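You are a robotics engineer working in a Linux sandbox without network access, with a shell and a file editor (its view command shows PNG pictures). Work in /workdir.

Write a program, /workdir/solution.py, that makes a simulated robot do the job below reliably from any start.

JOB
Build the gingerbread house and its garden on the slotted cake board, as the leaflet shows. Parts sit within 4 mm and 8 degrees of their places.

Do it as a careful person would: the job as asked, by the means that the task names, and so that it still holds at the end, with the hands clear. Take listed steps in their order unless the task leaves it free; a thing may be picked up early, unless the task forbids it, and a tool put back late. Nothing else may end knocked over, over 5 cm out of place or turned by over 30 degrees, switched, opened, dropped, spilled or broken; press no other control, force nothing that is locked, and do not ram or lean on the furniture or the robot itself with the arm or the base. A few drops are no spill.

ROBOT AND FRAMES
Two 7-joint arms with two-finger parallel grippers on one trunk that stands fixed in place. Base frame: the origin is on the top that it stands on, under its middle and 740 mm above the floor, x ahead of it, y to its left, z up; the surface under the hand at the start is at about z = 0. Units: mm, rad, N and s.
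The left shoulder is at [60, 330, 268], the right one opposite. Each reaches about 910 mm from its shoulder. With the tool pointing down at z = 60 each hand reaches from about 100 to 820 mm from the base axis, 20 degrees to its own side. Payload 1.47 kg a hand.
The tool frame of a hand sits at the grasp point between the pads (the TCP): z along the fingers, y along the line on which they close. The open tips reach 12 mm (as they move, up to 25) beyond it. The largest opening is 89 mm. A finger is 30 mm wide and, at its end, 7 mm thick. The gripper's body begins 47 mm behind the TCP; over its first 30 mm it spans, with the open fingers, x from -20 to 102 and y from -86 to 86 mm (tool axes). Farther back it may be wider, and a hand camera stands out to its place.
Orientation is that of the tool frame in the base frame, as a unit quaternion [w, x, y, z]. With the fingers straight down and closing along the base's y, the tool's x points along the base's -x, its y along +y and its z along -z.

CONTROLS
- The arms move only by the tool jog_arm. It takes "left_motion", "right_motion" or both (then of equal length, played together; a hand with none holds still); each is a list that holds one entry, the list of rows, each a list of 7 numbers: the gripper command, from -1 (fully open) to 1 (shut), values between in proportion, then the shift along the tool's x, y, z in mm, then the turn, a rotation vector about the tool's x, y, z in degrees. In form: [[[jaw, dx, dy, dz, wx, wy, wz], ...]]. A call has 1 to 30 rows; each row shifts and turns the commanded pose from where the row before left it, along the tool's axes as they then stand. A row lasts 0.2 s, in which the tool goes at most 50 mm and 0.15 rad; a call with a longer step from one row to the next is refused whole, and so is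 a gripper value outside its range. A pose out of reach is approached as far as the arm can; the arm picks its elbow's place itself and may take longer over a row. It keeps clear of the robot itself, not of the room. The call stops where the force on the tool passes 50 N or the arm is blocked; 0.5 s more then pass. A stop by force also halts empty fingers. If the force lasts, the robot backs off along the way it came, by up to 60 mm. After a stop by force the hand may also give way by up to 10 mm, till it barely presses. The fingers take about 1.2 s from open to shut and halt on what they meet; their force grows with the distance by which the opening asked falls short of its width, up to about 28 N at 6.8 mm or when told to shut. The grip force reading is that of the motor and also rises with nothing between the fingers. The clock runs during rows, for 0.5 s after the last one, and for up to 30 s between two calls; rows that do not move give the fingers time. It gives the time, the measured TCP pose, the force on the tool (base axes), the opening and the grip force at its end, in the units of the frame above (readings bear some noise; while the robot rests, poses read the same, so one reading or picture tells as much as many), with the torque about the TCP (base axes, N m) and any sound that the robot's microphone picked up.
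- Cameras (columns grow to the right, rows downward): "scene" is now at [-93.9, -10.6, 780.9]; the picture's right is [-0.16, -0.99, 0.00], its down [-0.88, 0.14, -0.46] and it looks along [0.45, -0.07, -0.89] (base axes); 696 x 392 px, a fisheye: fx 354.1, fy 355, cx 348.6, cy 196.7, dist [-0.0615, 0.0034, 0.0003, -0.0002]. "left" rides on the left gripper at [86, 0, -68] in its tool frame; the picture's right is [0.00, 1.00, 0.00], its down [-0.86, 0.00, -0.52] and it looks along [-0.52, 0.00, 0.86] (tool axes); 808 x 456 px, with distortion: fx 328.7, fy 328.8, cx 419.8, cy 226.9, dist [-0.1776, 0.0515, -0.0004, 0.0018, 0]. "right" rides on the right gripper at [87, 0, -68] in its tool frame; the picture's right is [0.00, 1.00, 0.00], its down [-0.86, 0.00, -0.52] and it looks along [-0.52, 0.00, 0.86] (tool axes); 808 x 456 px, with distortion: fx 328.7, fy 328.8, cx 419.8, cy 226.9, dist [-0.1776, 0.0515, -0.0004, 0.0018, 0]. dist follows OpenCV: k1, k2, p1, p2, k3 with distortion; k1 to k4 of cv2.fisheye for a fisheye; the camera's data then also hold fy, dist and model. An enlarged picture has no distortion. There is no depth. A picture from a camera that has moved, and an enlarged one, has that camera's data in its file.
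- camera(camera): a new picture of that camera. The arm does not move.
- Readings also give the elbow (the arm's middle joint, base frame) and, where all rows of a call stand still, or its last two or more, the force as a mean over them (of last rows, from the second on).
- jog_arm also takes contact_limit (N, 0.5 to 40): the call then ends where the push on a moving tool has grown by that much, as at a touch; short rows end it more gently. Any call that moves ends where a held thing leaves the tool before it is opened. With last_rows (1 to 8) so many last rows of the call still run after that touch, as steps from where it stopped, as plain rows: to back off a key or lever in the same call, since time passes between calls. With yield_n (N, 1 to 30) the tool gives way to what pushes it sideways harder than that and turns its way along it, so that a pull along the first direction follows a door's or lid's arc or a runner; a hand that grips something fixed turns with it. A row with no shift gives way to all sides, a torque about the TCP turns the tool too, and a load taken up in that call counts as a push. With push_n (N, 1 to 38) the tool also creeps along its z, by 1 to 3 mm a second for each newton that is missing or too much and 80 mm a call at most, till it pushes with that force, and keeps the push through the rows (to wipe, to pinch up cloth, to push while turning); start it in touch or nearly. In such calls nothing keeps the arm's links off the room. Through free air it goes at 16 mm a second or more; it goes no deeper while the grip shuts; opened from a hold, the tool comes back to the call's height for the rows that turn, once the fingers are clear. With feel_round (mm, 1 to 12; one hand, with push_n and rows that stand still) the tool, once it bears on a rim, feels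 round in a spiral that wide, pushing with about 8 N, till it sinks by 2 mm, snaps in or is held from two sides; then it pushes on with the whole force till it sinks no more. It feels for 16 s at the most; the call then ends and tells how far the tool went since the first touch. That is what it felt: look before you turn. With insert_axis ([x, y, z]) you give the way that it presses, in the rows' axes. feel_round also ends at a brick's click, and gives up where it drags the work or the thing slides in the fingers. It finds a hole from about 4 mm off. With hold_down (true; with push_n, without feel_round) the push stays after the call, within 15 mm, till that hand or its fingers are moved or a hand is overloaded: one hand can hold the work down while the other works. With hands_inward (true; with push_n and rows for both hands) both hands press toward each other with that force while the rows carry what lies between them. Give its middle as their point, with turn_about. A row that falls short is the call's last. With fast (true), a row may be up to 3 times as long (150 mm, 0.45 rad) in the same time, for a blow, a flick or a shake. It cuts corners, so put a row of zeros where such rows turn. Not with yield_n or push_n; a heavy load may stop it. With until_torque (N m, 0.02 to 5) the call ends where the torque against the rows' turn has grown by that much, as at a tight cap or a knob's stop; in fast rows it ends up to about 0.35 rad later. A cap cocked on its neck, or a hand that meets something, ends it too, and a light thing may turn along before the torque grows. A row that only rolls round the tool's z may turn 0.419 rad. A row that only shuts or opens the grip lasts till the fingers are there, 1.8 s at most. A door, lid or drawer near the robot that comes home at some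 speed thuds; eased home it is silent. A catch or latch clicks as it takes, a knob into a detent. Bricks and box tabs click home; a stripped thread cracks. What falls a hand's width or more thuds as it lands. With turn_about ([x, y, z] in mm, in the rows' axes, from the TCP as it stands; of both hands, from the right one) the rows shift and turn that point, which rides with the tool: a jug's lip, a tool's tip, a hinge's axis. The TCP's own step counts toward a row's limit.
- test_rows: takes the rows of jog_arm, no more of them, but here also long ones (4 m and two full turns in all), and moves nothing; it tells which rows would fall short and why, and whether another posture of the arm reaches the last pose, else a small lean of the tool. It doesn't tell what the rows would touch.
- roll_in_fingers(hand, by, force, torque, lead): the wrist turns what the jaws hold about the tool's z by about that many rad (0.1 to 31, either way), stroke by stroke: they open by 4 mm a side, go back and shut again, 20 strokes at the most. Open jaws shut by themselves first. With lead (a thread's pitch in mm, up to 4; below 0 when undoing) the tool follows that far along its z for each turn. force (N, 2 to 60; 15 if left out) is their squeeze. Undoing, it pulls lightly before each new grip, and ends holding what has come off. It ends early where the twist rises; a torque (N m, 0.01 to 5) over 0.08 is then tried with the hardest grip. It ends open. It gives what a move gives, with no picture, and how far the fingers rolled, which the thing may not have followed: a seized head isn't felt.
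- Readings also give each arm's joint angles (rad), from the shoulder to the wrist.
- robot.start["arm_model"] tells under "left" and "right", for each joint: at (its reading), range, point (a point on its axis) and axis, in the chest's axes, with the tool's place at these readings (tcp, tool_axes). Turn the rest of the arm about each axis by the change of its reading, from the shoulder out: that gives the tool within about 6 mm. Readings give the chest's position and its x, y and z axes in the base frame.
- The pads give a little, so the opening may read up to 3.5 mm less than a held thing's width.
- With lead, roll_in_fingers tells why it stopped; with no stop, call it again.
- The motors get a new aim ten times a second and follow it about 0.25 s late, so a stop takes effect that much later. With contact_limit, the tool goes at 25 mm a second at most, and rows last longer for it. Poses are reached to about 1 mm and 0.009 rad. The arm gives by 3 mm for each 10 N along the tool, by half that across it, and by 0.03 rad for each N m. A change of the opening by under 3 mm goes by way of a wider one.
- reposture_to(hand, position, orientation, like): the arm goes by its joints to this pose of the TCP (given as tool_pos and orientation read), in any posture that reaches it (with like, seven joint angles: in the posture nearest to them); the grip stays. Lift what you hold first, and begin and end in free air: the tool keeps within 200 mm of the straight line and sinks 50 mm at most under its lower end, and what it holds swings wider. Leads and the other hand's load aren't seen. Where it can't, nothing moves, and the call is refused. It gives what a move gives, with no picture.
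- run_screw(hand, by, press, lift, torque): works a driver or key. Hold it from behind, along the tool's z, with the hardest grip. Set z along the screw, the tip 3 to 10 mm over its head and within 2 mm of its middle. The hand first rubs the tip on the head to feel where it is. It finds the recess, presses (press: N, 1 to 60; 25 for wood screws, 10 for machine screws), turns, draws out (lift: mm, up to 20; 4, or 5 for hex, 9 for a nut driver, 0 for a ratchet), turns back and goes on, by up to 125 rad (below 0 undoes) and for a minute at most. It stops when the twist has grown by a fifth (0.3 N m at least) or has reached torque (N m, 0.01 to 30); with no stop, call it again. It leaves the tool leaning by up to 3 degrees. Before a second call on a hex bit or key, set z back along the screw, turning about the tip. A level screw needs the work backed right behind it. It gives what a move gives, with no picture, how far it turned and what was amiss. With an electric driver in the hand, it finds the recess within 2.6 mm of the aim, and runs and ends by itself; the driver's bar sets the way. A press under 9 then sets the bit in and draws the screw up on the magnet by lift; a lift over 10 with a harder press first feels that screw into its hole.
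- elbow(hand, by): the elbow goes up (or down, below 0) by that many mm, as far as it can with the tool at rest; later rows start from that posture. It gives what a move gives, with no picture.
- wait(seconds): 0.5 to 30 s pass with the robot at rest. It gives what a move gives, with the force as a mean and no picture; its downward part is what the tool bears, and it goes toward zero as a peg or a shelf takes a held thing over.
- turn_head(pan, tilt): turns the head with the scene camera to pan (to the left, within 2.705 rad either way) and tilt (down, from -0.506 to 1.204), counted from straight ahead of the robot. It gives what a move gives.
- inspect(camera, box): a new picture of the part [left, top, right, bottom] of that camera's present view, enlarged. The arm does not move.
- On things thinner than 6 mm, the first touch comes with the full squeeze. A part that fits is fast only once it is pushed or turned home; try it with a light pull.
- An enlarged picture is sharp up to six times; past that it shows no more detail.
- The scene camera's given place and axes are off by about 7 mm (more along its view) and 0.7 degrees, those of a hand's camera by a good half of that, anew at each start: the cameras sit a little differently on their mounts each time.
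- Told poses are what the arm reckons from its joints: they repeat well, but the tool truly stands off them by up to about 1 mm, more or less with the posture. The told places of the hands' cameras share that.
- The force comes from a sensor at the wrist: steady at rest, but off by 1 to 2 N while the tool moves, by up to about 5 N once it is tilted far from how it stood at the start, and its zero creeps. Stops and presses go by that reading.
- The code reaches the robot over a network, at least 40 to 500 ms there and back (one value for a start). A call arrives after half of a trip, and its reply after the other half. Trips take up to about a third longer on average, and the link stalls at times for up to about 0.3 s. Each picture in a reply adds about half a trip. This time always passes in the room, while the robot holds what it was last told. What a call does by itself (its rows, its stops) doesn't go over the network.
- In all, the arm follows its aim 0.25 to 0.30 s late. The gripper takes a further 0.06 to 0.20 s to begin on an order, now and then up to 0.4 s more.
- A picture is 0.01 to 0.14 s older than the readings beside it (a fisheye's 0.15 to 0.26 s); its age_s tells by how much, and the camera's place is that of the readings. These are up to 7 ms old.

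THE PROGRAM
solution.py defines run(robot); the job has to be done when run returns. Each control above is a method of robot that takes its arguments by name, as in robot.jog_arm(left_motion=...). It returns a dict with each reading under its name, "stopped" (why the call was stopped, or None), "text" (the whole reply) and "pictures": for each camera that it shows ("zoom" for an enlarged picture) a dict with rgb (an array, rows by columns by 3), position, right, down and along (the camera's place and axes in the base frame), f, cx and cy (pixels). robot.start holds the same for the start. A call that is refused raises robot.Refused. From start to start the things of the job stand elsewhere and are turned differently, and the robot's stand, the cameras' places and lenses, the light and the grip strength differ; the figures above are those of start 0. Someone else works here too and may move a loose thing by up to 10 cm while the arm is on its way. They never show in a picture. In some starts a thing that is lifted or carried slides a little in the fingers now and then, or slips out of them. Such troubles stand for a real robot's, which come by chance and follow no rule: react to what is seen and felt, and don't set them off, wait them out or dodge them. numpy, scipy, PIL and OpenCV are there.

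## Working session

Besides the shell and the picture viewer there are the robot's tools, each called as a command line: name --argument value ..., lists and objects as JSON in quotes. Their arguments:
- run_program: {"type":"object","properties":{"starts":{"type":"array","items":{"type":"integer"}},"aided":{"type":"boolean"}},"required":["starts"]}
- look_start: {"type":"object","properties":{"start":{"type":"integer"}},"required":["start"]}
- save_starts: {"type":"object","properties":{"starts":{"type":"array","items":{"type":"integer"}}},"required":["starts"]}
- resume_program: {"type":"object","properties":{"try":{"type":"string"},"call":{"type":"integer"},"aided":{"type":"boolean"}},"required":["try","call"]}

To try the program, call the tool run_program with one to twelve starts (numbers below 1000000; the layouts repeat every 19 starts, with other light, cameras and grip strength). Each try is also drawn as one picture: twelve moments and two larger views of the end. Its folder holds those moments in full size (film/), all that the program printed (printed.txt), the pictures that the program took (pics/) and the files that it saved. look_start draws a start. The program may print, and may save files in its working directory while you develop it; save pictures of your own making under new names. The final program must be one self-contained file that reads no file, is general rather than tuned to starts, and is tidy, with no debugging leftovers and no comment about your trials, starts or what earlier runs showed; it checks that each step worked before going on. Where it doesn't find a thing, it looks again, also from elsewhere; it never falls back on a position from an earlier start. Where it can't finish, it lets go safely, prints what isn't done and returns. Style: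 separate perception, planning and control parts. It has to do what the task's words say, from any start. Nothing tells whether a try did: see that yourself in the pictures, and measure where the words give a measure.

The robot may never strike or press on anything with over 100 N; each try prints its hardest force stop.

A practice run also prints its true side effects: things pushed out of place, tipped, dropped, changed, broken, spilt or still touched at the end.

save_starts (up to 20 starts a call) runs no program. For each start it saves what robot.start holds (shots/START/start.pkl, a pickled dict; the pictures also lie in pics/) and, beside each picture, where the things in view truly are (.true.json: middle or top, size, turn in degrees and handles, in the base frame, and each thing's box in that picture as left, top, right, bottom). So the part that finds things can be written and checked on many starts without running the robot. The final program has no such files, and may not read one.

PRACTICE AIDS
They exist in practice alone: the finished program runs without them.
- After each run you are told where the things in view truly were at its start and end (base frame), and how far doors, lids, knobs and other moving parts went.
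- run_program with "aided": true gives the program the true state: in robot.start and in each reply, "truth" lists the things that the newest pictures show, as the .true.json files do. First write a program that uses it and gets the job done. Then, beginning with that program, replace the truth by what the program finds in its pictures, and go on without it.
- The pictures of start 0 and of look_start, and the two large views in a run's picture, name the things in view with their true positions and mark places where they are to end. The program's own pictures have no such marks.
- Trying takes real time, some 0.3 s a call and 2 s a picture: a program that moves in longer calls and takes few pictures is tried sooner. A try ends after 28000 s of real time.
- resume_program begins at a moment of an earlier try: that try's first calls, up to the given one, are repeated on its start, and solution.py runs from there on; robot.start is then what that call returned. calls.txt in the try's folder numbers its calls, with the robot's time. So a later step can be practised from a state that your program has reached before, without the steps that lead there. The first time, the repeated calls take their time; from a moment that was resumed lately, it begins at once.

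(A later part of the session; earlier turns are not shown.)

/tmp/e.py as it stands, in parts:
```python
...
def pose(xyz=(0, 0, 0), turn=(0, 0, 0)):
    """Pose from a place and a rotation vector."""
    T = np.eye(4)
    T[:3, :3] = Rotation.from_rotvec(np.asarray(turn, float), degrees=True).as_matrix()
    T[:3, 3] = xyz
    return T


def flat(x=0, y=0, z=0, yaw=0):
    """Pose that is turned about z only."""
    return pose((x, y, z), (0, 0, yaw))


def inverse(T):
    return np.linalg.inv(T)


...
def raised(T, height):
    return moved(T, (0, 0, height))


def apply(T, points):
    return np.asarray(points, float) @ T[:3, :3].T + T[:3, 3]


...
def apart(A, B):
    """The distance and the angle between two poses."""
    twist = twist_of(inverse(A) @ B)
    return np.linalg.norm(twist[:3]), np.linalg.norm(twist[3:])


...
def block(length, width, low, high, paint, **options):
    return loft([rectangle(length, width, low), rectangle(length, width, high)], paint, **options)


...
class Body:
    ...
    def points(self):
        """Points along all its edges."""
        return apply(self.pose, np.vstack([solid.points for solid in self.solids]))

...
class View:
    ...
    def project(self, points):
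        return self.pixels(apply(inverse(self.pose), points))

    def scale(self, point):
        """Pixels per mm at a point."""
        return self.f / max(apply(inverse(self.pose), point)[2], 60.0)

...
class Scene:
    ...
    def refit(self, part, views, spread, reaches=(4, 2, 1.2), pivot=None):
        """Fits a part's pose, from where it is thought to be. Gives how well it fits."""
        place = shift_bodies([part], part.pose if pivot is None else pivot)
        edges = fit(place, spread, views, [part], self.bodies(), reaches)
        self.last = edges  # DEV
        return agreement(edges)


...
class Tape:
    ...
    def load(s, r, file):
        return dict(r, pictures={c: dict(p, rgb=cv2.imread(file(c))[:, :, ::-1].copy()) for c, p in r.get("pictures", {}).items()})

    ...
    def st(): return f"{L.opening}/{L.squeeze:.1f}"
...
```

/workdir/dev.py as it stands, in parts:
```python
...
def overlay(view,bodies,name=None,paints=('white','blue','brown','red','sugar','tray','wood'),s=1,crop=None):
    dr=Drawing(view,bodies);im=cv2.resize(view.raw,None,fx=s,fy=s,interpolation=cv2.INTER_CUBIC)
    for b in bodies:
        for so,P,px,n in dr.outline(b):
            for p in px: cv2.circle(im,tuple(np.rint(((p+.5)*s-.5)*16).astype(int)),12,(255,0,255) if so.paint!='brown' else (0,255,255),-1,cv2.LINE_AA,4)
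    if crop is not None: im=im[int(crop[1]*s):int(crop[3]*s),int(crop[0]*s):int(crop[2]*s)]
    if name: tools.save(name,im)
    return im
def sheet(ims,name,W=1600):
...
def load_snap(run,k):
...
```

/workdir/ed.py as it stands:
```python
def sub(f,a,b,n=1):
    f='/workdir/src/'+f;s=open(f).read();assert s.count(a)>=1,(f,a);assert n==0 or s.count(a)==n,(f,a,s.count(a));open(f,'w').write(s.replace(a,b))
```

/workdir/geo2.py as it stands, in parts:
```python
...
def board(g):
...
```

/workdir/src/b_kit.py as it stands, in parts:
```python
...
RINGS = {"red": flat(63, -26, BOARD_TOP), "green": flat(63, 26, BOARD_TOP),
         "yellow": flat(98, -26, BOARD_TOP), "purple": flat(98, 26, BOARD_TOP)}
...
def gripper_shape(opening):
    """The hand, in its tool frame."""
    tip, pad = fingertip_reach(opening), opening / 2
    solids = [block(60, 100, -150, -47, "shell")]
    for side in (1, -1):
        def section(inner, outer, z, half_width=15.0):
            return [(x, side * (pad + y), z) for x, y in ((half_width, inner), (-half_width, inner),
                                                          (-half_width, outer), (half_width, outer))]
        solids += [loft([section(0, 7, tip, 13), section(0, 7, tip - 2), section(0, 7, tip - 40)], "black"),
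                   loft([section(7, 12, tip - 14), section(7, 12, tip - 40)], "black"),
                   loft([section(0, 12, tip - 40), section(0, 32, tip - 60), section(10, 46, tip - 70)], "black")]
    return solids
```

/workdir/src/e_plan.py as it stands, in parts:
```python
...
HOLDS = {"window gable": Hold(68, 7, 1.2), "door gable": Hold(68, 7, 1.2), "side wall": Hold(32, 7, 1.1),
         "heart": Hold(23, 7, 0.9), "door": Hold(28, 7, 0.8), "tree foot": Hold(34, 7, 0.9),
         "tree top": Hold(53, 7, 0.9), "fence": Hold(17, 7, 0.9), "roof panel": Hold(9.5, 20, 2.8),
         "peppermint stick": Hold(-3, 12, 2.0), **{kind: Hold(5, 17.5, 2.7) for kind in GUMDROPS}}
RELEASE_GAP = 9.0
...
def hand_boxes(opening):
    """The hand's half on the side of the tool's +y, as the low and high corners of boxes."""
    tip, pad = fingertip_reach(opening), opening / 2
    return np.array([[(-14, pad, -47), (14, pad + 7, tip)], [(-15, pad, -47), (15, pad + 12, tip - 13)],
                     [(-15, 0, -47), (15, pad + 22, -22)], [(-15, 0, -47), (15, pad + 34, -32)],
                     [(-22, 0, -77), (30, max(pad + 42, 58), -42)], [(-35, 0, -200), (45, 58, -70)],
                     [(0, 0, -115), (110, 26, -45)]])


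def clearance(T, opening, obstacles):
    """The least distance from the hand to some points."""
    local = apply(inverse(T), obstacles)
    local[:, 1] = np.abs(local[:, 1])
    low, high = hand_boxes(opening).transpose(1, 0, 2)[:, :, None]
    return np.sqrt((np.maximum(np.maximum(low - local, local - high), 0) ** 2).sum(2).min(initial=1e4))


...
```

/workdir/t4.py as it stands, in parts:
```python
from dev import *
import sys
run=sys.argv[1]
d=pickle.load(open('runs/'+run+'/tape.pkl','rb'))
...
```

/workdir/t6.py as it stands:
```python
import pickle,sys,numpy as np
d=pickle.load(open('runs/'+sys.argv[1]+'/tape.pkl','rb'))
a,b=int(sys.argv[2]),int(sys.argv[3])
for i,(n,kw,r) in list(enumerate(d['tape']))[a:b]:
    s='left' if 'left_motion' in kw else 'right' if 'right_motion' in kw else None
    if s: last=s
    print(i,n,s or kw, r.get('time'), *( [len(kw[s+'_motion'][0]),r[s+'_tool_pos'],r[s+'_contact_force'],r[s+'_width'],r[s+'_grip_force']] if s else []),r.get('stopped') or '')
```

```bash
cd /workdir && grep -v "^travel.*None$\|^elbow\|^fits" runs/019_start10/log.txt | sed -n '/=====/,$p' | cut -c1-190 | head -62; echo; awk -v pat="roof" '/^=====/{on=($0~pat)} on' runs/019_start3/log.txt | grep -v "^fits\|^elbow\|^travel" | cut -c1-190;  awk -v pat="fence" '/^=====/{on=($0~pat)} on' runs/019_start3/log.txt | grep -v "^fits\|^elbow\|^travel" | cut -c1-190
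```

```text
===== window gable 36.40
plan right grip [-0.   0.  92.2  0.  -0.   0. ] open 25 cost 1.85
pre#1 [ 0.74 -0.88 -0.01 -0.15 -0.04 -0.08] agree [(0.93, 166)] truth-est [ 0.4  1.1 -0.5] yaw -0.2 tilt 0
down None [0.48 0.94 0.51] [0.  0.  0.1]
grip 5.80 6.50 15.90 [0.2 0.1 0.1]
held#2 [-0.17 -0.02 -0.11  0.26  0.29  0.07] agree [(0.99, 93), (1.0, 242), (0.91, 67)] truth-est [ 0.4 -0.4  0.2] yaw -0.2 tilt 0
lower None [-0.31 -0.77  0.33] [0.2 0.  0. ] w 6.50
held#3 [ 0.48 -0.51 -0.31 -0.26  0.16  0.14] agree [(0.92, 93), (0.96, 162), (0.72, 57)] truth-est [0.4 0.1 0.1] yaw -0.3 tilt 0
placed#4 [ 0.19 -0.28  0.27 -0.1   0.04 -0.06] agree [(0.98, 169), (0.97, 216), (0.91, 90)] truth-est [ 0.4 -0.1 -0.5] yaw -0.2 tilt 0
===== door gable 77.60
plan right grip [-0.   0.  92.2  0.  -0.   0. ] open 25 cost 1.65
pre#5 [ 0.5  -1.   -0.05 -0.16 -0.02 -0.11] agree [(0.97, 159)] truth-est [ 0.5  0.6 -0.5] yaw -0.2 tilt 0
down None [ 0.39 -0.28 -0.15] [-0.1 -0.2  0.4]
grip 5.80 6.50 15.50 [ 0.3 -0.2  0.3]
held#6 [  0.56   0.23 -15.72   0.43   0.08   0.08] agree [(0.99, 103), (0.94, 334), (0.85, 78)] truth-est [ 0.9  0.3 -0.3] yaw -0.0 tilt 0
lower None [ 0.28 -0.45  0.16] [-0.2 -0.1  0.8] w 6.50
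held#7 [ 0.96 -0.22 -0.98 -0.   -0.02 -0.11] agree [(0.98, 112), (0.91, 263), (0.8, 65)] truth-est [-0.1  0.1 -0.6] yaw -0.1 tilt 0
placed#8 [ 0.39  0.06  0.56 -0.03  0.01  0.01] agree [(1.0, 211), (0.93, 294), (0.91, 90)] truth-est [0.1 0.1 0.2] yaw -0.2 tilt 0
===== side wall 114.70
plan right grip [-0.   0.  56.2  0.  -0.   0. ] open 25 cost 1.81
pre#9 [ 0.9  -0.75 -0.02  0.14 -0.   -0.12] agree [(0.83, 192)] truth-est [ 0.7  0.8 -0.4] yaw -0.1 tilt 0
down None [-0.41 -0.56  0.22] [ 0.1 -0.2  0.4]
grip 5.90 6.50 16.20 [ 0.1 -0.1  0.4]
held#10 [  0.24   0.64 -12.31   0.55  -0.23  -0.88] agree [(0.8, 110), (0.95, 86), (0.85, 124)] truth-est [ 0.4 -0.2  0.2] yaw 0.4 tilt 0
lower STOPPED [0.58 0.34 9.41] [-0.2 -0.9  1. ] w 6.50
held#11 [ 0.67  0.3  -1.5   0.22 -0.17  0.39] agree [(0.7, 107), (0.96, 94), (0.87, 135)] truth-est [-0.3  0.5  0.4] yaw 0.6 tilt 1
lower None [ 0.18  0.48 -0.12] [ 0.3 -0.7  0.2] w 6.50
held#12 [ 0.01  0.83  0.23 -0.01  0.06  0.09] agree [(1.0, 20), (0.75, 9), (1.0, 32)] truth-est [-0.  -0.2 -0.2] yaw 0.9 tilt 1
placed#13 [ 0.25  2.82  0.31  2.99 -0.8  -0.67] agree [(0.97, 33), (0.94, 49), (1.0, 54)] truth-est [ 0.4  1.4 -0.4] yaw 0.5 tilt 0
===== side wall 169.30
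plan right grip [-0.   0.  56.2  0.  -0.   0. ] open 25 cost 1.93
pre#14 [ 0.17  1.01 -0.09 -0.02 -0.03 -0.06] agree [(0.88, 190)] truth-est [ 0.4 -0.2 -0.3] yaw -0.2 tilt 0
down None [-0.68  0.4  -0.12] [0.4 0.2 0.3]
grip 5.90 6.50 16.90 [ 0.1 -0.1  0.2]
held#15 [ 0.95  0.51  0.27  0.11  0.04 -0.12] agree [(0.84, 86), (0.67, 43), (0.91, 67)] truth-est [ 0.6  0.  -0.3] yaw 0.1 tilt 0
lower None [1.09 0.19 0.47] [-0.2 -0.2  0.3] w 6.50
held#16 [ 1.2  -0.16 -0.57 -0.82 -0.82 -0.45] agree [(0.25, 3), (0.7, 20), (0.17, 4)] truth-est [-0.1 -0.7  0. ] yaw 0.6 tilt 0
placed#17 [-1.72  0.17  0.11  0.41  0.   -0.18] agree [(0.89, 76), (1.0, 47), (0.89, 53)] truth-est [-0.9  0.1 -0.2] yaw -0.1 tilt 0
===== heart 208.50
plan left grip [ 2.11  0.   47.11  0.    5.    0.  ] open 25 cost 7.97
pre#18 [-0.4  -0.01 -0.03  0.16 -0.03  0.08] agree [(0.97, 36)] truth-est [-0.3  0.4  0.2] yaw -0.1 tilt 0
down None [-0.95 -0.15 -0.48] [0.  0.1 0.1]
grip 6.10 6.50 15.10 [0.  0.2 0.2]
held#19 [ 0.68 -0.25 -3.85 -0.25 -0.84 -0.13] agree [(1.0, 22), (0.97, 61), (0.91, 23)] truth-est [ 0.5  0.4 -0.3] yaw 0.7 tilt 1
lower STOPPED [ 0.45 -0.04  0.82] [-0.1 -0.1  0.7] w 6.80
held#20 [ 0.78 -1.42 -1.38 -0.41 -0.57  0.09] agree [(0.85, 13), (0.89, 27), (0.92, 13)] truth-est [0.1 0.5 0.5] yaw 0.6 tilt 0
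placed#21 [ 0.19 -0.74  0.31 -0.62 -0.01  0.33] agree [(0.91, 64), (0.98, 57), (0.92, 38)] truth-est [-0.3  0.5  0.2] yaw -0.6 tilt 0
===== door 246.10
plan left grip [ -4.2    0.    51.84   0.   -10.     0.  ] open 25 cost 4.65
pre#22 [-0.11 -0.16 -0.01  0.1  -0.01  0.99] agree [(0.87, 45)] truth-est [-0.5  0.  -0.1] yaw -1.0 tilt 0
down None [-0.59 -0.25 -0.53] [-0.1 -0.4 -0.2]
grip 6.20 6.80 1.60 [ 0.  -0.5  0. ]
held#23 [-1.   -0.52 -0.48 -0.1   0.08  0.06] agree [(0.95, 20), (0.0, 0), (1.0, 53)] truth-est [0.3 0.2 0.3] yaw -0.4 tilt 1
lower None [0.41 0.45 0.07] [-0.1 -0.1 -0.2] w 6.80
held#24 [ 0.04  0.27  0.83 -0.02 -0.7  -0.04] agree [(0.8, 15), (0.0, 0), (0.8, 25)] truth-est [-0.3 -0.1 -0.4] yaw -0.3 tilt 0
placed#25 [-0.93 -1.    0.04 -1.42  0.96  1.14] agree [(0.67, 69), (0.0, 0), (0.94, 70)] truth-est [-0.  -0.5  0.1] yaw -1.4 tilt 0
===== roof panel 277.80
plan right grip [ 4.27  0.   35.98  0.   10.    0.  ] open 38 cost 3.40
pre#26 [ 1.27  0.31 -0.62 -0.1   0.12 -0.05] agree [(0.99, 187)] truth-est [1.2 0.8 0.8] yaw -0.2 tilt 0
down None [-0.57  0.97 -1.06] [-0.4  0.   0.2]
grip 17.20 19.00 4.90 [ 0.  -0.3  0.2]
held#27 [ 0.14 -0.51 -1.54 -0.25  0.14  0.22] agree [(0.81, 135)] truth-est [ 0.5 -0.4  1.6] yaw -0.1 tilt 40

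===== roof panel 243.50
plan right grip [ 4.27  0.   35.98  0.   10.    0.  ] open 38 cost 3.32
pre#26 [ 1.35  0.08 -0.78 -0.11  0.26 -0.09] agree [(0.98, 192)] truth-est [1.4 0.6 1. ] yaw 0.1 tilt 0
down None [ 0.69  0.66 -0.28] [ 0.2 -0.5  0.9]
grip 17.20 19.20 6.90 [ 0.2 -0.5  0.8]
held#27 [-0.08 -0.49 -3.37 -0.34 -0.59  0.04] agree [(0.83, 139)] truth-est [0.1 0.  1.2] yaw 0.7 tilt 40
lower None [ 0.52 -0.34  0.99] [ 0.2 -0.7  0.1] w 19.20
held#28 [0.48 0.65 0.15 0.03 0.04 0.03] agree [(0.84, 140)] truth-est [ 0.3 -0.3  1.2] yaw 0.2 tilt 40
placed#29 [-0.31  0.13 -0.11 -0.27  0.01 -0.19] agree [(0.99, 114)] truth-est [0.3 0.8 1. ] yaw 0.4 tilt 40
===== roof panel 271.80
plan right grip [-0.   0.  34.1  0.  -0.   0. ] open 38 cost 0.94
pre#30 [ 1.34  0.22 -0.77 -0.16  0.27 -0.17] agree [(0.96, 203)] truth-est [1.4 0.8 1. ] yaw 0.2 tilt 0
down None [ 0.82 -0.35 -0.73] [ 0.1 -0.4  1. ]
grip 17.20 19.20 5.50 [ 0.3 -0.5  1. ]
held#31 [ 4.04  1.01 -3.81  0.34 -1.68  0.47] agree [(0.76, 99)] truth-est [ 4.1 -3.3  2.9] yaw -1.5 tilt 40
lower None [0.25 0.07 0.23] [ 0.5 -0.1  0.6] w 19.20
held#32 [-3.26 -0.94  3.07 -0.26  0.83 -0.4 ] agree [(0.82, 60)] truth-est [ 0.8 -1.3  1.1] yaw 0.2 tilt 40
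placed#33 [-4.46 -0.21  0.18 -0.14  0.7  -0.11] agree [(0.93, 120)] truth-est [ 0.2 -0.2  0.7] yaw 0.8 tilt 40
NOT IN PLACE roof panel
===== fence 491.90
plan left grip [ 8.28  0.   43.16  0.   20.    0.  ] open 25 cost 7.65
pre#57 [ 0.06 -0.12 -0.09  0.09 -0.02  0.07] agree [(1.0, 144)] truth-est [-0.6 -0.2  0.4] yaw -0.0 tilt 0
down None [-0.53  0.33 -0.48] [-0.1 -0.1  0.6]
grip 6.10 6.70 3.20 [-0.1  0.   0.6]
held#58 [ 0.35 -0.58 -0.49  0.03  0.27 -0.49] agree [(0.93, 44), (1.0, 111), (1.0, 37)] truth-est [ 0.1 -0.5 -0. ] yaw 0.4 tilt 0
lower STOPPED [2.08 0.76 9.1 ] [-0.2  0.2  1.2] w 6.70
held#59 [-0.14 -0.98 -0.2   0.02  0.44 -0.04] agree [(0.91, 44), (1.0, 112), (0.97, 38)] truth-est [ 0.2 -0.2 -0.1] yaw 0.0 tilt 1
lower None [0.12 0.46 0.05] [0.2 0.1 0.2] w 6.70
held#60 [-0.26 -0.42 -0.63 -0.11  0.78  0.02] agree [(1.0, 40), (0.94, 53), (0.89, 27)] truth-est [-0.2  0.2  0.6] yaw 0.0 tilt 1
placed#61 [ 0.15 -0.61 -0.09 -0.92  0.04  0.42] agree [(0.98, 140), (0.98, 102), (0.8, 101)] truth-est [-0.4  0.2  0.7] yaw -0.2 tilt 0
===== fence 529.70
plan left grip [-0.   0.  41.2  0.  -0.   0. ] open 25 cost 3.05
pre#62 [ 0.15 -0.49 -0.08  0.03  0.    0.04] agree [(0.94, 126)] truth-est [-0.  -0.   0.4] yaw 0.0 tilt 0
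down None [-0.43  0.4  -1.73] [0.  0.1 0.2]
grip 6.10 6.70 3.80 [-0.2  0.   0.6]
held#63 [ 0.05 -0.76 -0.29 -0.03  0.61 -0.09] agree [(1.0, 54), (1.0, 113), (0.91, 32)] truth-est [-0.4  0.4 -0.2] yaw 0.1 tilt 0
lower STOPPED [ 0.85 -0.1   6.41] [-0.5  0.2  0.2] w 6.70
held#64 [-0.1   0.65 -0.18  0.31  0.12 -0.24] agree [(0.98, 54), (1.0, 113), (0.92, 50)] truth-est [-0.1  0.2  0.3] yaw 0.7 tilt 0
lower STOPPED [-0.39 -0.26  6.17] [-0.8 -0.1  0.2] w 6.70
held#65 [ 0.27 -1.21  0.09 -0.02  0.28  0.27] agree [(0.98, 53), (1.0, 107), (0.88, 34)] truth-est [-0.4  0.2  0.1] yaw 0.1 tilt 0
lower STOPPED [0.88 0.02 7.23] [ 0.  -0.4  0.1] w 6.70
TROUBLE fence it does not go into its seat
cpu 51.04 calls 368 shots 167
```

```bash
cd /workdir && cat > t7.py <<'E'
from dev import *
ims=[]
for run,k in (('019_start4',69),('019_start4',77),('019_start9',64),('019_start9',72)):
    sc,vs,tag=load_snap(run,k);p=[p for p in sc.parts if p.name==tag.split(' ',1)[1]][0]
    for v in (vs[0],vs[2]):
        u=v.project(p.middle);r=22*v.scale(p.middle);s=200/r
        for bodies in ([],sc.bodies()):
            im=overlay(v,bodies,s=s);x,y=(u*s).astype(int)-200;ims.append(im[y:y+400,x:x+400])
sheet(ims,'s',1610)
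E
python3 t7.py
```

```text
(no output)
```

View /workdir/v/s.png

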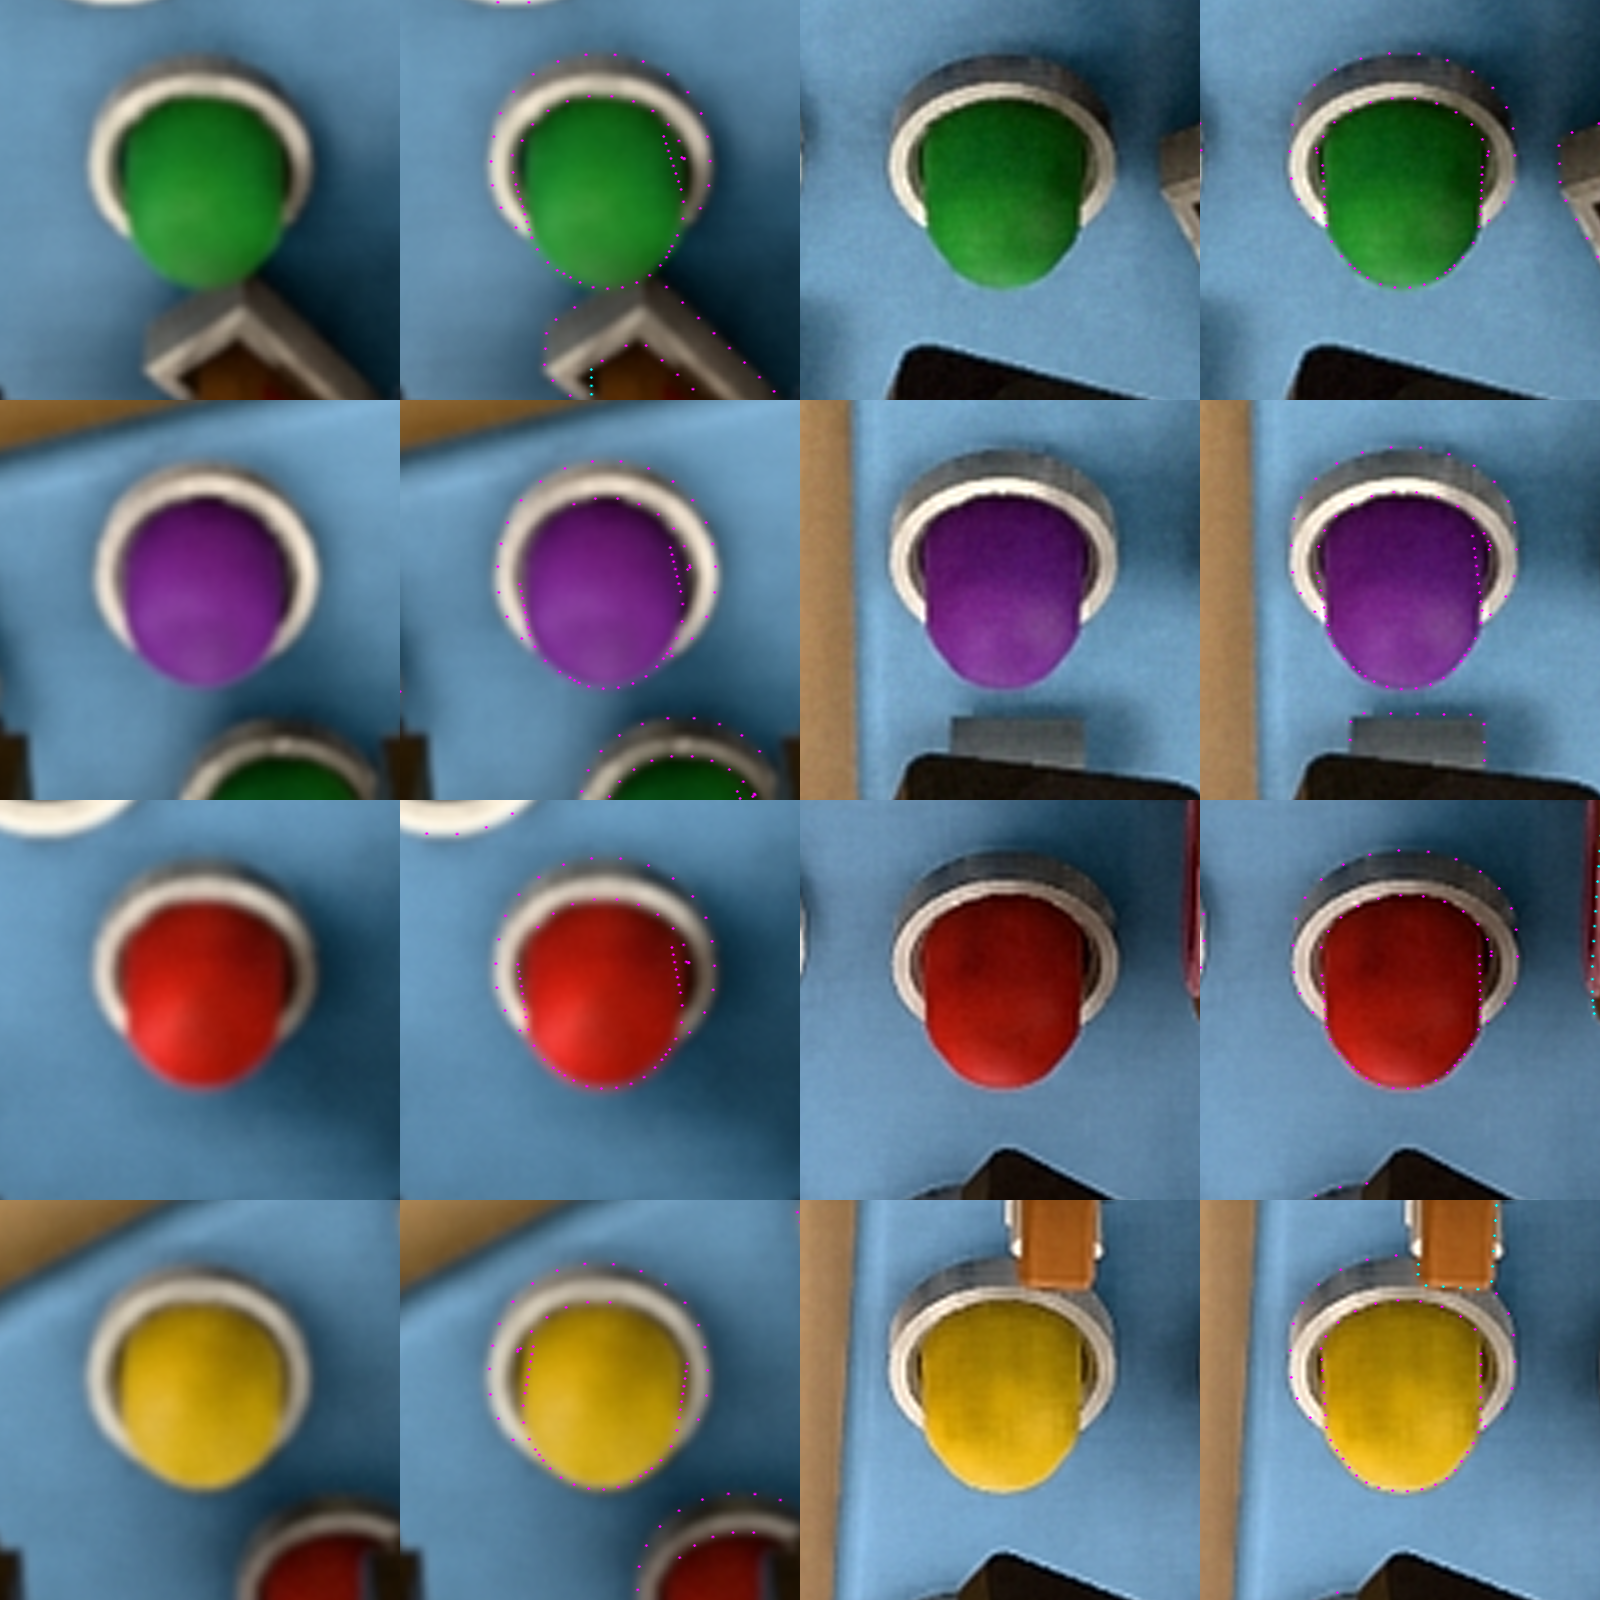

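```bash
cd /workdir && cat > t8.py <<'E'
from dev import *
for run in ['018_start0','019_start2','019_start4','019_start6','019_start7','019_start9']:
    d=pickle.load(open('runs/'+run+'/tape.pkl','rb'))
    for k,s in enumerate(d['snaps']):
        if s['tag'].startswith('placed') and 'gumdrop' in s['tag']:
            sc,vs,tag=load_snap(run,k);kind=tag.split(' ',1)[1];p=[p for p in sc.parts if p.name==kind][0]
            seat=min((sc.board.pose@R for R in RINGS.values()),key=lambda T:apart(T,p.pose)[0]);out=[]
            for spread,pz in (((2,2,1.5,12,12,.1),10),((.5,.5,1.5,12,12,.1),0),((3,3,2,.1,.1,.1),0)):
                p.pose=seat.copy();q=sc.refit(p,vs,spread,(4,2,1.2,1.2),seat@flat(z=pz))
                top=apply(inverse(seat)@p.pose,(0,0,16))-(0,0,16)
                out.append(f'q{q:.2f} tilt {apart(seat,p.pose)[1]:4.1f} top {np.hypot(*top[:2]):.1f} {top[2]:.1f}')
            print(run,k,kind[:3],' | '.join(out))
E
python3 t8.py
```

```text
018_start0 4 red q0.89 tilt  1.9 top 0.5 0.3 | q0.90 tilt  1.6 top 0.6 0.3 | q0.92 tilt  0.0 top 0.5 0.3
018_start0 6 red q0.94 tilt  3.7 top 0.4 0.3 | q0.94 tilt  1.3 top 0.6 0.3 | q0.92 tilt  0.0 top 0.5 0.3
018_start0 8 red q0.89 tilt  2.7 top 0.7 0.3 | q0.91 tilt  2.1 top 0.7 0.3 | q0.93 tilt  0.0 top 0.6 0.3
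018_start0 10 red q0.94 tilt  1.3 top 0.6 0.3 | q0.91 tilt  3.4 top 0.9 0.3 | q0.90 tilt  0.0 top 0.7 0.3
018_start0 12 red q0.94 tilt  1.8 top 0.5 0.3 | q0.92 tilt  2.2 top 0.7 0.3 | q0.93 tilt  0.0 top 0.6 0.3
018_start0 14 red q0.97 tilt 15.9 top 2.4 1.7 | q0.88 tilt  6.9 top 1.6 1.9 | q0.84 tilt  0.0 top 1.0 1.9
018_start0 16 red q0.92 tilt  1.1 top 0.7 0.3 | q0.90 tilt  2.4 top 0.9 0.3 | q0.91 tilt  0.0 top 0.7 0.3
018_start0 18 red q0.91 tilt  0.5 top 0.6 0.3 | q0.95 tilt  2.1 top 0.7 0.3 | q0.95 tilt  0.0 top 0.5 0.3
018_start0 20 red q0.96 tilt 15.1 top 2.3 1.7 | q0.89 tilt  7.3 top 1.6 1.8 | q0.82 tilt  0.0 top 1.0 1.9
018_start0 22 red q0.93 tilt  2.3 top 0.4 0.3 | q0.90 tilt  1.9 top 0.7 0.3 | q0.91 tilt  0.0 top 0.6 0.3
019_start2 64 red q0.97 tilt  1.1 top 0.5 0.9 | q0.97 tilt  2.0 top 0.5 1.0 | q0.97 tilt  0.0 top 0.4 1.0
019_start4 65 red q1.00 tilt  2.8 top 0.2 0.9 | q0.98 tilt  1.2 top 0.3 0.9 | q0.98 tilt  0.0 top 0.3 0.9
019_start4 69 gre q0.94 tilt 10.1 top 1.4 1.0 | q0.92 tilt  3.0 top 0.8 0.9 | q0.89 tilt  0.0 top 0.6 1.0
019_start4 73 yel q0.99 tilt  2.9 top 0.6 1.0 | q0.99 tilt  1.2 top 0.7 1.1 | q1.00 tilt  0.0 top 0.6 1.1
019_start4 77 pur q0.95 tilt  8.2 top 0.6 1.2 | q0.96 tilt  1.0 top 0.3 1.1 | q0.97 tilt  0.0 top 0.4 1.1
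019_start6 63 red q0.99 tilt  3.7 top 0.3 0.9 | q0.99 tilt  0.6 top 0.3 0.9 | q0.99 tilt  0.0 top 0.3 0.9
019_start6 67 gre q0.93 tilt  4.5 top 0.5 1.2 | q0.91 tilt  1.9 top 0.4 1.1 | q0.94 tilt  0.0 top 0.3 1.1
019_start6 71 yel q1.00 tilt  0.7 top 0.3 1.1 | q1.00 tilt  0.5 top 0.4 1.1 | q1.00 tilt  0.0 top 0.4 1.1
019_start6 75 pur q0.90 tilt  3.2 top 0.7 1.1 | q0.89 tilt  1.5 top 0.7 1.1 | q0.92 tilt  0.0 top 0.6 1.1
019_start7 64 red q1.00 tilt  2.2 top 0.1 0.8 | q0.98 tilt  0.5 top 0.3 0.8 | q0.98 tilt  0.0 top 0.3 0.8
019_start7 68 gre q0.98 tilt  3.7 top 0.2 0.9 | q0.94 tilt  1.5 top 0.7 0.7 | q0.95 tilt  0.0 top 0.6 0.7
019_start9 64 red q0.94 tilt  6.2 top 0.7 1.1 | q1.00 tilt  1.1 top 0.4 0.9 | q1.00 tilt  0.0 top 0.4 0.9
019_start9 68 gre q0.91 tilt  5.5 top 0.6 1.0 | q0.92 tilt  1.5 top 0.3 1.0 | q0.97 tilt  0.0 top 0.3 1.0
019_start9 72 yel q0.97 tilt  5.9 top 0.0 1.0 | q0.99 tilt  0.6 top 0.5 1.0 | q0.98 tilt  0.0 top 0.5 1.0
```

```bash
cd /workdir && cat > t7.py <<'E'
from dev import *
ims=[]
for run,k in (('019_start3',27),('019_start3',31),('019_start3',32),('019_start3',33)):
    sc,vs,tag=load_snap(run,k)
    for v in vs: ims.append(overlay(v,sc.bodies(),s=800/v.size[0]))
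sheet(ims,'s',1610)
E
python3 t7.py
```

```text
(no output)
```

View /workdir/v/s.png

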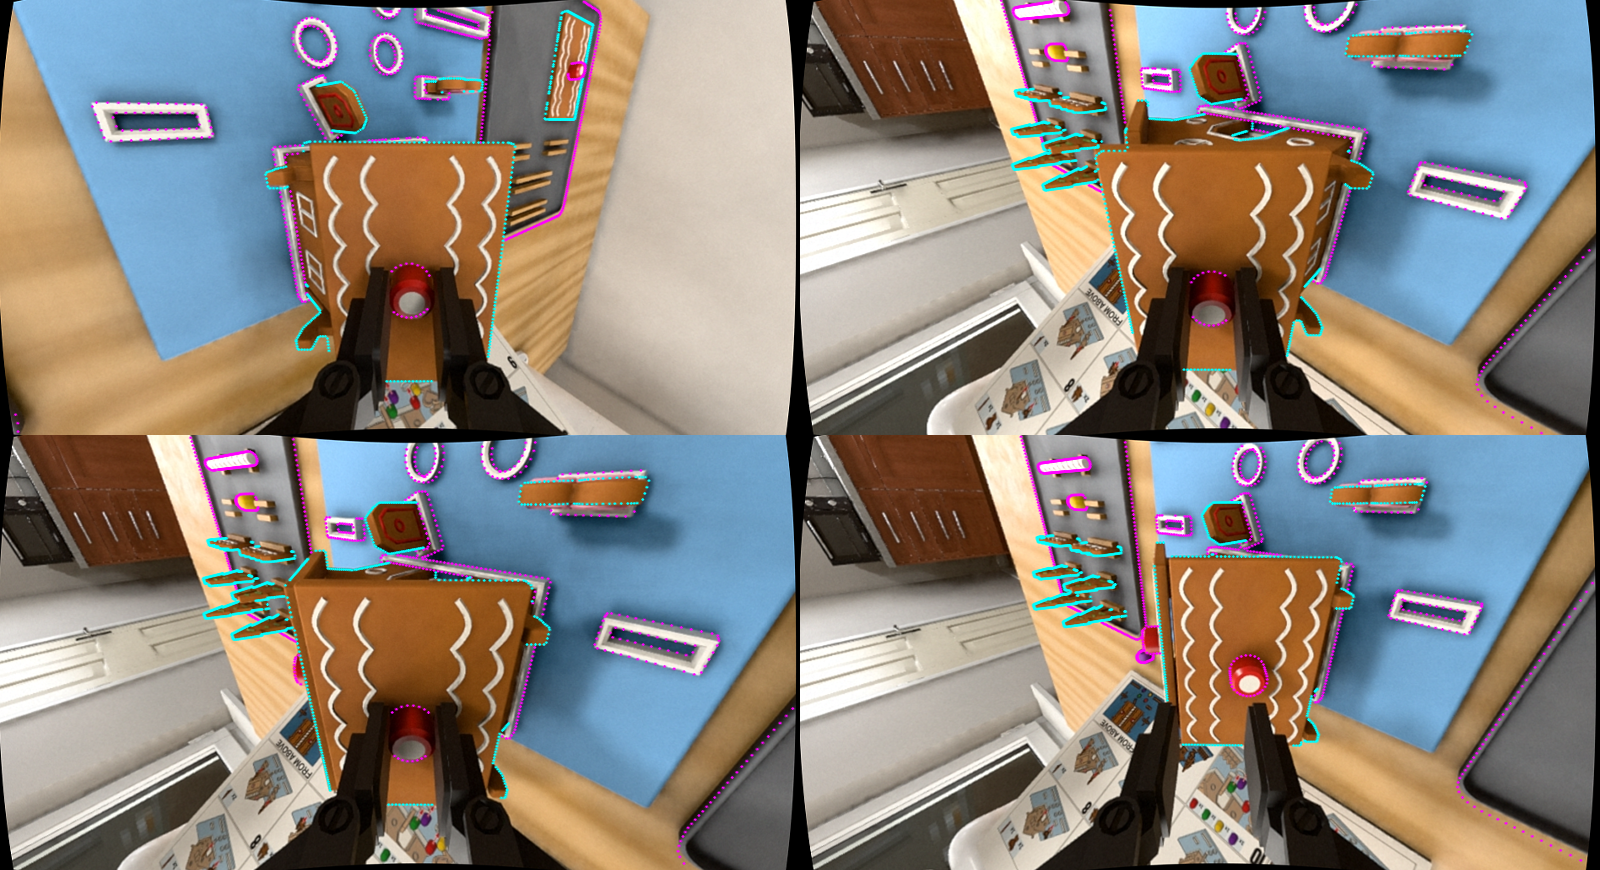

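```bash
cd /workdir && python3 t6.py 019_start6 155 161; cat > st.py <<'E'
import glob,re,sys,collections
R=collections.defaultdict(list)
for f in sorted(sum((glob.glob(f'runs/{p}*/log.txt') for p in sys.argv[1:]),[])):
    kind=None
    for l in open(f):
        if l.startswith('====='): kind=' '.join(l.split()[1:-1]);kind='gumdrop' if 'gumdrop' in kind else kind;R[kind].append([])
        if l.startswith('lower'):
            v=re.search(r'\[(.*?)\]',l).group(1).split();R[kind][-1].append(('S' if 'STOP' in l else '')+'%.1f'%float(v[2]))
for k,v in R.items(): print(k,' '.join(','.join(x) or '-' for x in v))
E
python3 st.py 019 015
```

```text
155 jog_arm left 251.2 10 [450.1, 345.2, 399.8] [0.2, 0.3, 0.2] 88.8 0.1 
156 jog_arm right 255.5 17 [569.2, -231.8, 86.7] [0.4, -0.1, 0.0] 37.6 0.0 
157 camera {'camera': 'right'} None 
158 jog_arm right 257.2 1 [568.9, -232.3, 59.7] [0.3, -0.5, 0.1] 37.6 0.0 
159 jog_arm right 258.9 4 [568.5, -231.1, 39.9] [0.3, 0.2, 0.0] 37.6 0.1 
160 jog_arm right 260.4 1 [568.6, -231.0, 39.9] [0.3, 0.1, 0.1] 17.6 0.1 
window gable -0.1 0.4 -0.2 -0.4 - 0.3 0.3 0.6 0.7 0.2 -0.0 0.1
door gable -0.5 0.3 0.2 S0.2 0.2 0.2 0.6 0.2 1.5 0.8 0.2
side wall 0.5 -0.7 -0.2 0.4 -0.5 0.1 S2.5 -0.0 S9.4,-0.1 0.5 -0.3 0.0 S7.8,0.5 0.1 0.1 -0.3 0.1 0.3 -0.0 -0.2 -0.3 0.3
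heart 0.1 -0.0 S7.2,-0.2 S8.4,0.6 S0.8 0.4 0.1 S5.9,0.8 S8.5,0.1 0.1 1.1
door 0.5 -0.1 0.3 -0.6 0.1 -0.8 -0.4 0.9 0.1 -0.0 -0.1
roof panel 0.4 -0.5 -0.3 -0.2 -0.4 -0.8 0.6 0.8,0.3 0.9 1.2,-0.1 0.9 -0.1 1.0 0.2 -0.5 -0.3 - - -0.3 -0.4 0.5 0.2
peppermint stick -0.2 0.1 1.2 0.7 0.8 0.8 0.2 0.9 0.6 0.4 0.4
tree foot -0.2 -0.1 0.2 0.5 0.4 0.0 -0.2 -0.3 0.6 0.3 0.4 0.3 S5.1,0.4 S6.1,S7.3,0.4 1.0 0.9 S6.9,S6.7,-0.1 0.8 0.6 0.4 0.1 0.7
tree top 0.1 0.5 0.3 0.4 1.3 -0.6 -0.0 -0.2 1.4 0.7 1.2 -0.1 -0.1 -0.1 1.2 0.8 0.7 0.0 -0.1 -0.1 -0.0 -0.1
fence S6.3,1.1 0.4 S5.9,0.2 0.4 0.3 0.0 - 1.2 0.9 1.5 0.4 S9.1,0.1 S6.4,S6.2,S7.2 1.0 0.5 0.4 0.9 -0.3 S-0.8 -0.7 0.1
gumdrop S1.8 S0.0 - 0.8 0.4 S1.8 - 0.6 S8.4,S9.0,S6.9 S10.3,S10.6,S11.6 0.7 S12.3,S12.0,S12.0 S1.3 1.2 0.6 -0.5 0.7 S1.8 0.4 -0.3 S1.5 0.3 S13.3,S15.2,S16.5 S1.9 1.1 0.5 S16.3,S15.2,S14.9
```

```bash
cd /workdir && cat t2.py; cat > e1.py <<'E'
from ed import sub
sub('e_plan.py','''    return np.array([[(-14, pad, -47), (14, pad + 7, tip)], [(-15, pad, -47), (15, pad + 12, tip - 13)],
                     [(-15, 0, -47), (15, pad + 22, -22)], [(-15, 0, -47), (15, pad + 34, -32)],
                     [(-22, 0, -77), (30, max(pad + 42, 58), -42)], [(-35, 0, -200), (45, 58, -70)],
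                     [(0, 0, -115), (110, 26, -45)]])''','''    finger = [[(-15, pad, -47), (15, pad + 7, tip)], [(-9, pad, -47), (9, pad + 13.5, tip - 11)],
              [(-15.5, pad, -47), (15.5, pad + 17, -11)]]
    links = [[(-half, 0, -70), (half, pad + y, z)] for half, y, z in ((9, 23, -17), (13, 30, -24), (13, 39, -30), (8, 50, -37))]
    body = [[(-23, 0, -77), (28, 54, -46)], [(-31, 0, -110), (33, 54, -70)], [(-39, 0, -200), (39, 56, -105)]]
    back, camera = [(-56, 0, -124), (-30, 17, -81)], [(30, 0, -128), (108, 14, -65)]
    return np.array(finger + links + body + [back, camera])''')
sub('b_kit.py','''    solids = [block(60, 100, -150, -47, "shell")]''','''    solids = [block(60, 104, -150, -47, "shell", at=flat(2)), block(25, 32, -118, -82, "black", at=flat(-42.5)),
              block(34, 25, -98, -66, "black", at=flat(90))]''')
E
python3 e1.py
```

```text
from dev import *
import time
def scene_of(s):
    d=pickle.load(open(f'shots/{s}/start.pkl','rb'))
    T={t['name']:t for c in ['scene','left','right'] for t in json.load(open(f'shots/{s}/pics/000_{c}.true.json'))['things']}
    sc=Scene();b=T['slotted cake board'];sc.board.pose=flat(*b['centre'][:2],0,b['yaw']-90)
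    v=View(d['pictures']['scene'],'scene');L=find_leaflet(v,sc.board.pose[:3,3]-(270,0,0))
    sc.leaflet=Body(leaflet_shape(),L if L is not None else moved(sc.board.pose,(-290,30,0)))
    for side,n,(x,y) in(('left','door',(15,-50)),('right','door gable',(-75,0))):
        t=T['gingerbread '+n];P=flat(*t['centre'][:2],0,wrap(t['yaw']-90,180))@flat(-x,-y);sc.trays[side]=Body(tray_shape(side),P)
        sc.parts+=[Part(k,P@place_on_tray(k,x,y)) for k,x,y,_ in TRAY_CONTENTS[side]]
    for k in GUMDROPS: sc.add_gumdrop(k,[v])
    return sc
if __name__=='__main__':
  for s in range(19):
    sc=scene_of(s);o=f'{s} ';t0=time.time()
    for st in STEPS:
        seat=sc.board.pose@st.seat;w=[p for p in sc.parts if p.name==st.kind and p.step is None]
        if not w: o+=' -';continue
        p=min(w,key=lambda p:apart(p.pose,seat)[0]);pl=plan_step(sc,p,st,seat)
        if pl is None: o+=f' {st.kind}:NONE';continue
        A=p.pose@pl.pick_turn@pl.grip;B=pl.seat@pl.grip;y0=lean_and_yaw(A,pl.side)[1];y1=lean_and_yaw(B,pl.side)[1]
        lean=np.degrees(np.arccos(-pl.grip[2,2].round(6)))
        p.pose=raised(p.pose@pl.pick_turn,12);W=route(sc,raised(A,12),way_in(st,pl.seat)[0]@pl.grip,pl.side,20,p)
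        P=[T for a,b in zip(W,W[1:]) for T in tool_path(a,b,pl.side)]+[A,B]
        r=max(stretch(T,pl.side) for T in P);lr=min(leaflet_room(T,pl.side,sc.leaflet) for T in P)
        if pl.cost>16 or pl.side!=st.side or r>632 or lr<15: o+=f' |{st.kind[:6]} {pl.side[0]} l{lean:.0f} c{pl.cost:.0f} r{r:.0f} L{lr:.0f}'
        p.pose=pl.seat;p.step=st
    print(o,f'{time.time()-t0:.0f}s')
```

```bash
cd /workdir && python3 - <<'E'
s=open('t2.py').read()
s=s.replace("for s in range(19):","import sys\n  for s in range(int(sys.argv[1]),19,2):")
s=s.replace("        p.pose=raised(p.pose@pl.pick_turn,12)","""        tall=np.vstack([b.points() for b in sc.parts if b is not p]);rs=min(clearance(raised(B,z),HOLDS[st.kind].width+RELEASE_GAP,tall) for z in range(0,40,3));rp=min(clearance(raised(A,z),pl.opening,tall) for z in range(0,40,3))
        p.pose=raised(p.pose@pl.pick_turn,12)""")
s=s.replace("if pl.cost>16 or pl.side!=st.side or r>632 or lr<15:","if pl.cost>20 or pl.side!=st.side or r>632 or lr<15 or min(rs,rp)<4:")
s=s.replace("L{lr:.0f}'","L{lr:.0f} s{rs:.1f} p{rp:.1f}'")
open('t2.py','w').write(s)
E
(python3 t2.py 0 > o0.txt & python3 t2.py 1 > o1.txt; wait); sort -n o0.txt o1.txt
```

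```text
0  |tree t l l0 c7 r524 L56 s2.6 p66.4 |tree t l l0 c7 r433 L63 s2.6 p66.4 31s
1  |tree t l l0 c7 r606 L70 s2.6 p66.4 |tree t l l0 c7 r507 L90 s2.6 p66.4 - - |purple r l5 c31 r586 L70 s5.9 p50.6 17s
2  |tree t l l0 c7 r561 L61 s2.6 p66.4 |tree t l l0 c7 r483 L94 s2.6 p66.4 - 20s
3  |tree t l l0 c7 r595 L59 s2.6 p56.8 |tree t l l0 c7 r503 L84 s2.6 p66.4 |red gu l l5 c8 r602 L36 s2.7 p100.0 26s
4  |tree t l l0 c7 r552 L55 s2.6 p66.4 |tree t l l0 c7 r457 L70 s2.6 p66.4 - 21s
5  |tree t l l0 c9 r614 L71 s2.6 p66.4 |tree t l l0 c7 r516 L105 s2.6 p58.6 - 18s
6  |tree t l l0 c7 r540 L69 s2.6 p51.2 |tree t l l0 c7 r461 L83 s2.6 p66.4 34s
7  |tree t l l0 c9 r615 L77 s2.6 p66.4 |tree t l l0 c7 r534 L119 s2.6 p66.4 - - 13s
8  |tree t l l10 c12 r610 L81 s2.0 p65.7 |tree t l l0 c7 r531 L140 s2.6 p66.4 |red gu l l5 c16 r617 L47 s1.7 p100.0 |green  l l5 c14 r610 L101 s1.7 p33.8 19s
9  |tree t l l0 c7 r571 L54 s2.6 p66.4 |tree t l l0 c7 r479 L77 s2.6 p66.4 31s
10  |tree t l l5 c10 r611 L81 s2.3 p66.1 |tree t l l0 c7 r537 L126 s2.6 p52.2 |green  l l10 c18 r614 L51 s2.7 p100.0 20s
11  |tree t l l0 c7 r579 L73 s2.6 p66.4 |tree t l l0 c7 r494 L98 s2.6 p66.4 - 20s
12  |tree t l l0 c7 r542 L51 s2.6 p66.4 |tree t l l0 c7 r484 L61 s2.6 p66.4 |purple l l15 c12 r518 L44 s3.7 p100.0 31s
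13  |tree t l l0 c7 r539 L60 s2.6 p66.4 |tree t l l0 c7 r455 L76 s2.6 p52.1 33s
14  |tree t l l10 c11 r603 L69 s2.0 p65.7 |tree t l l0 c7 r540 L98 s2.6 p66.4 - 16s
15  |tree t l l0 c7 r546 L30 s2.6 p66.4 |tree t l l0 c7 r469 L43 s2.6 p66.4 28s
16  |tree t l l0 c7 r560 L50 s2.6 p66.4 |tree t l l0 c7 r457 L69 s2.6 p66.4 31s
17  |tree t l l0 c7 r586 L79 s2.6 p66.4 |tree t l l0 c7 r457 L111 s2.6 p66.4 27s
18  |tree t l l0 c7 r599 L74 s2.6 p66.4 |tree t l l0 c7 r501 L114 s2.6 p46.3 25s
```

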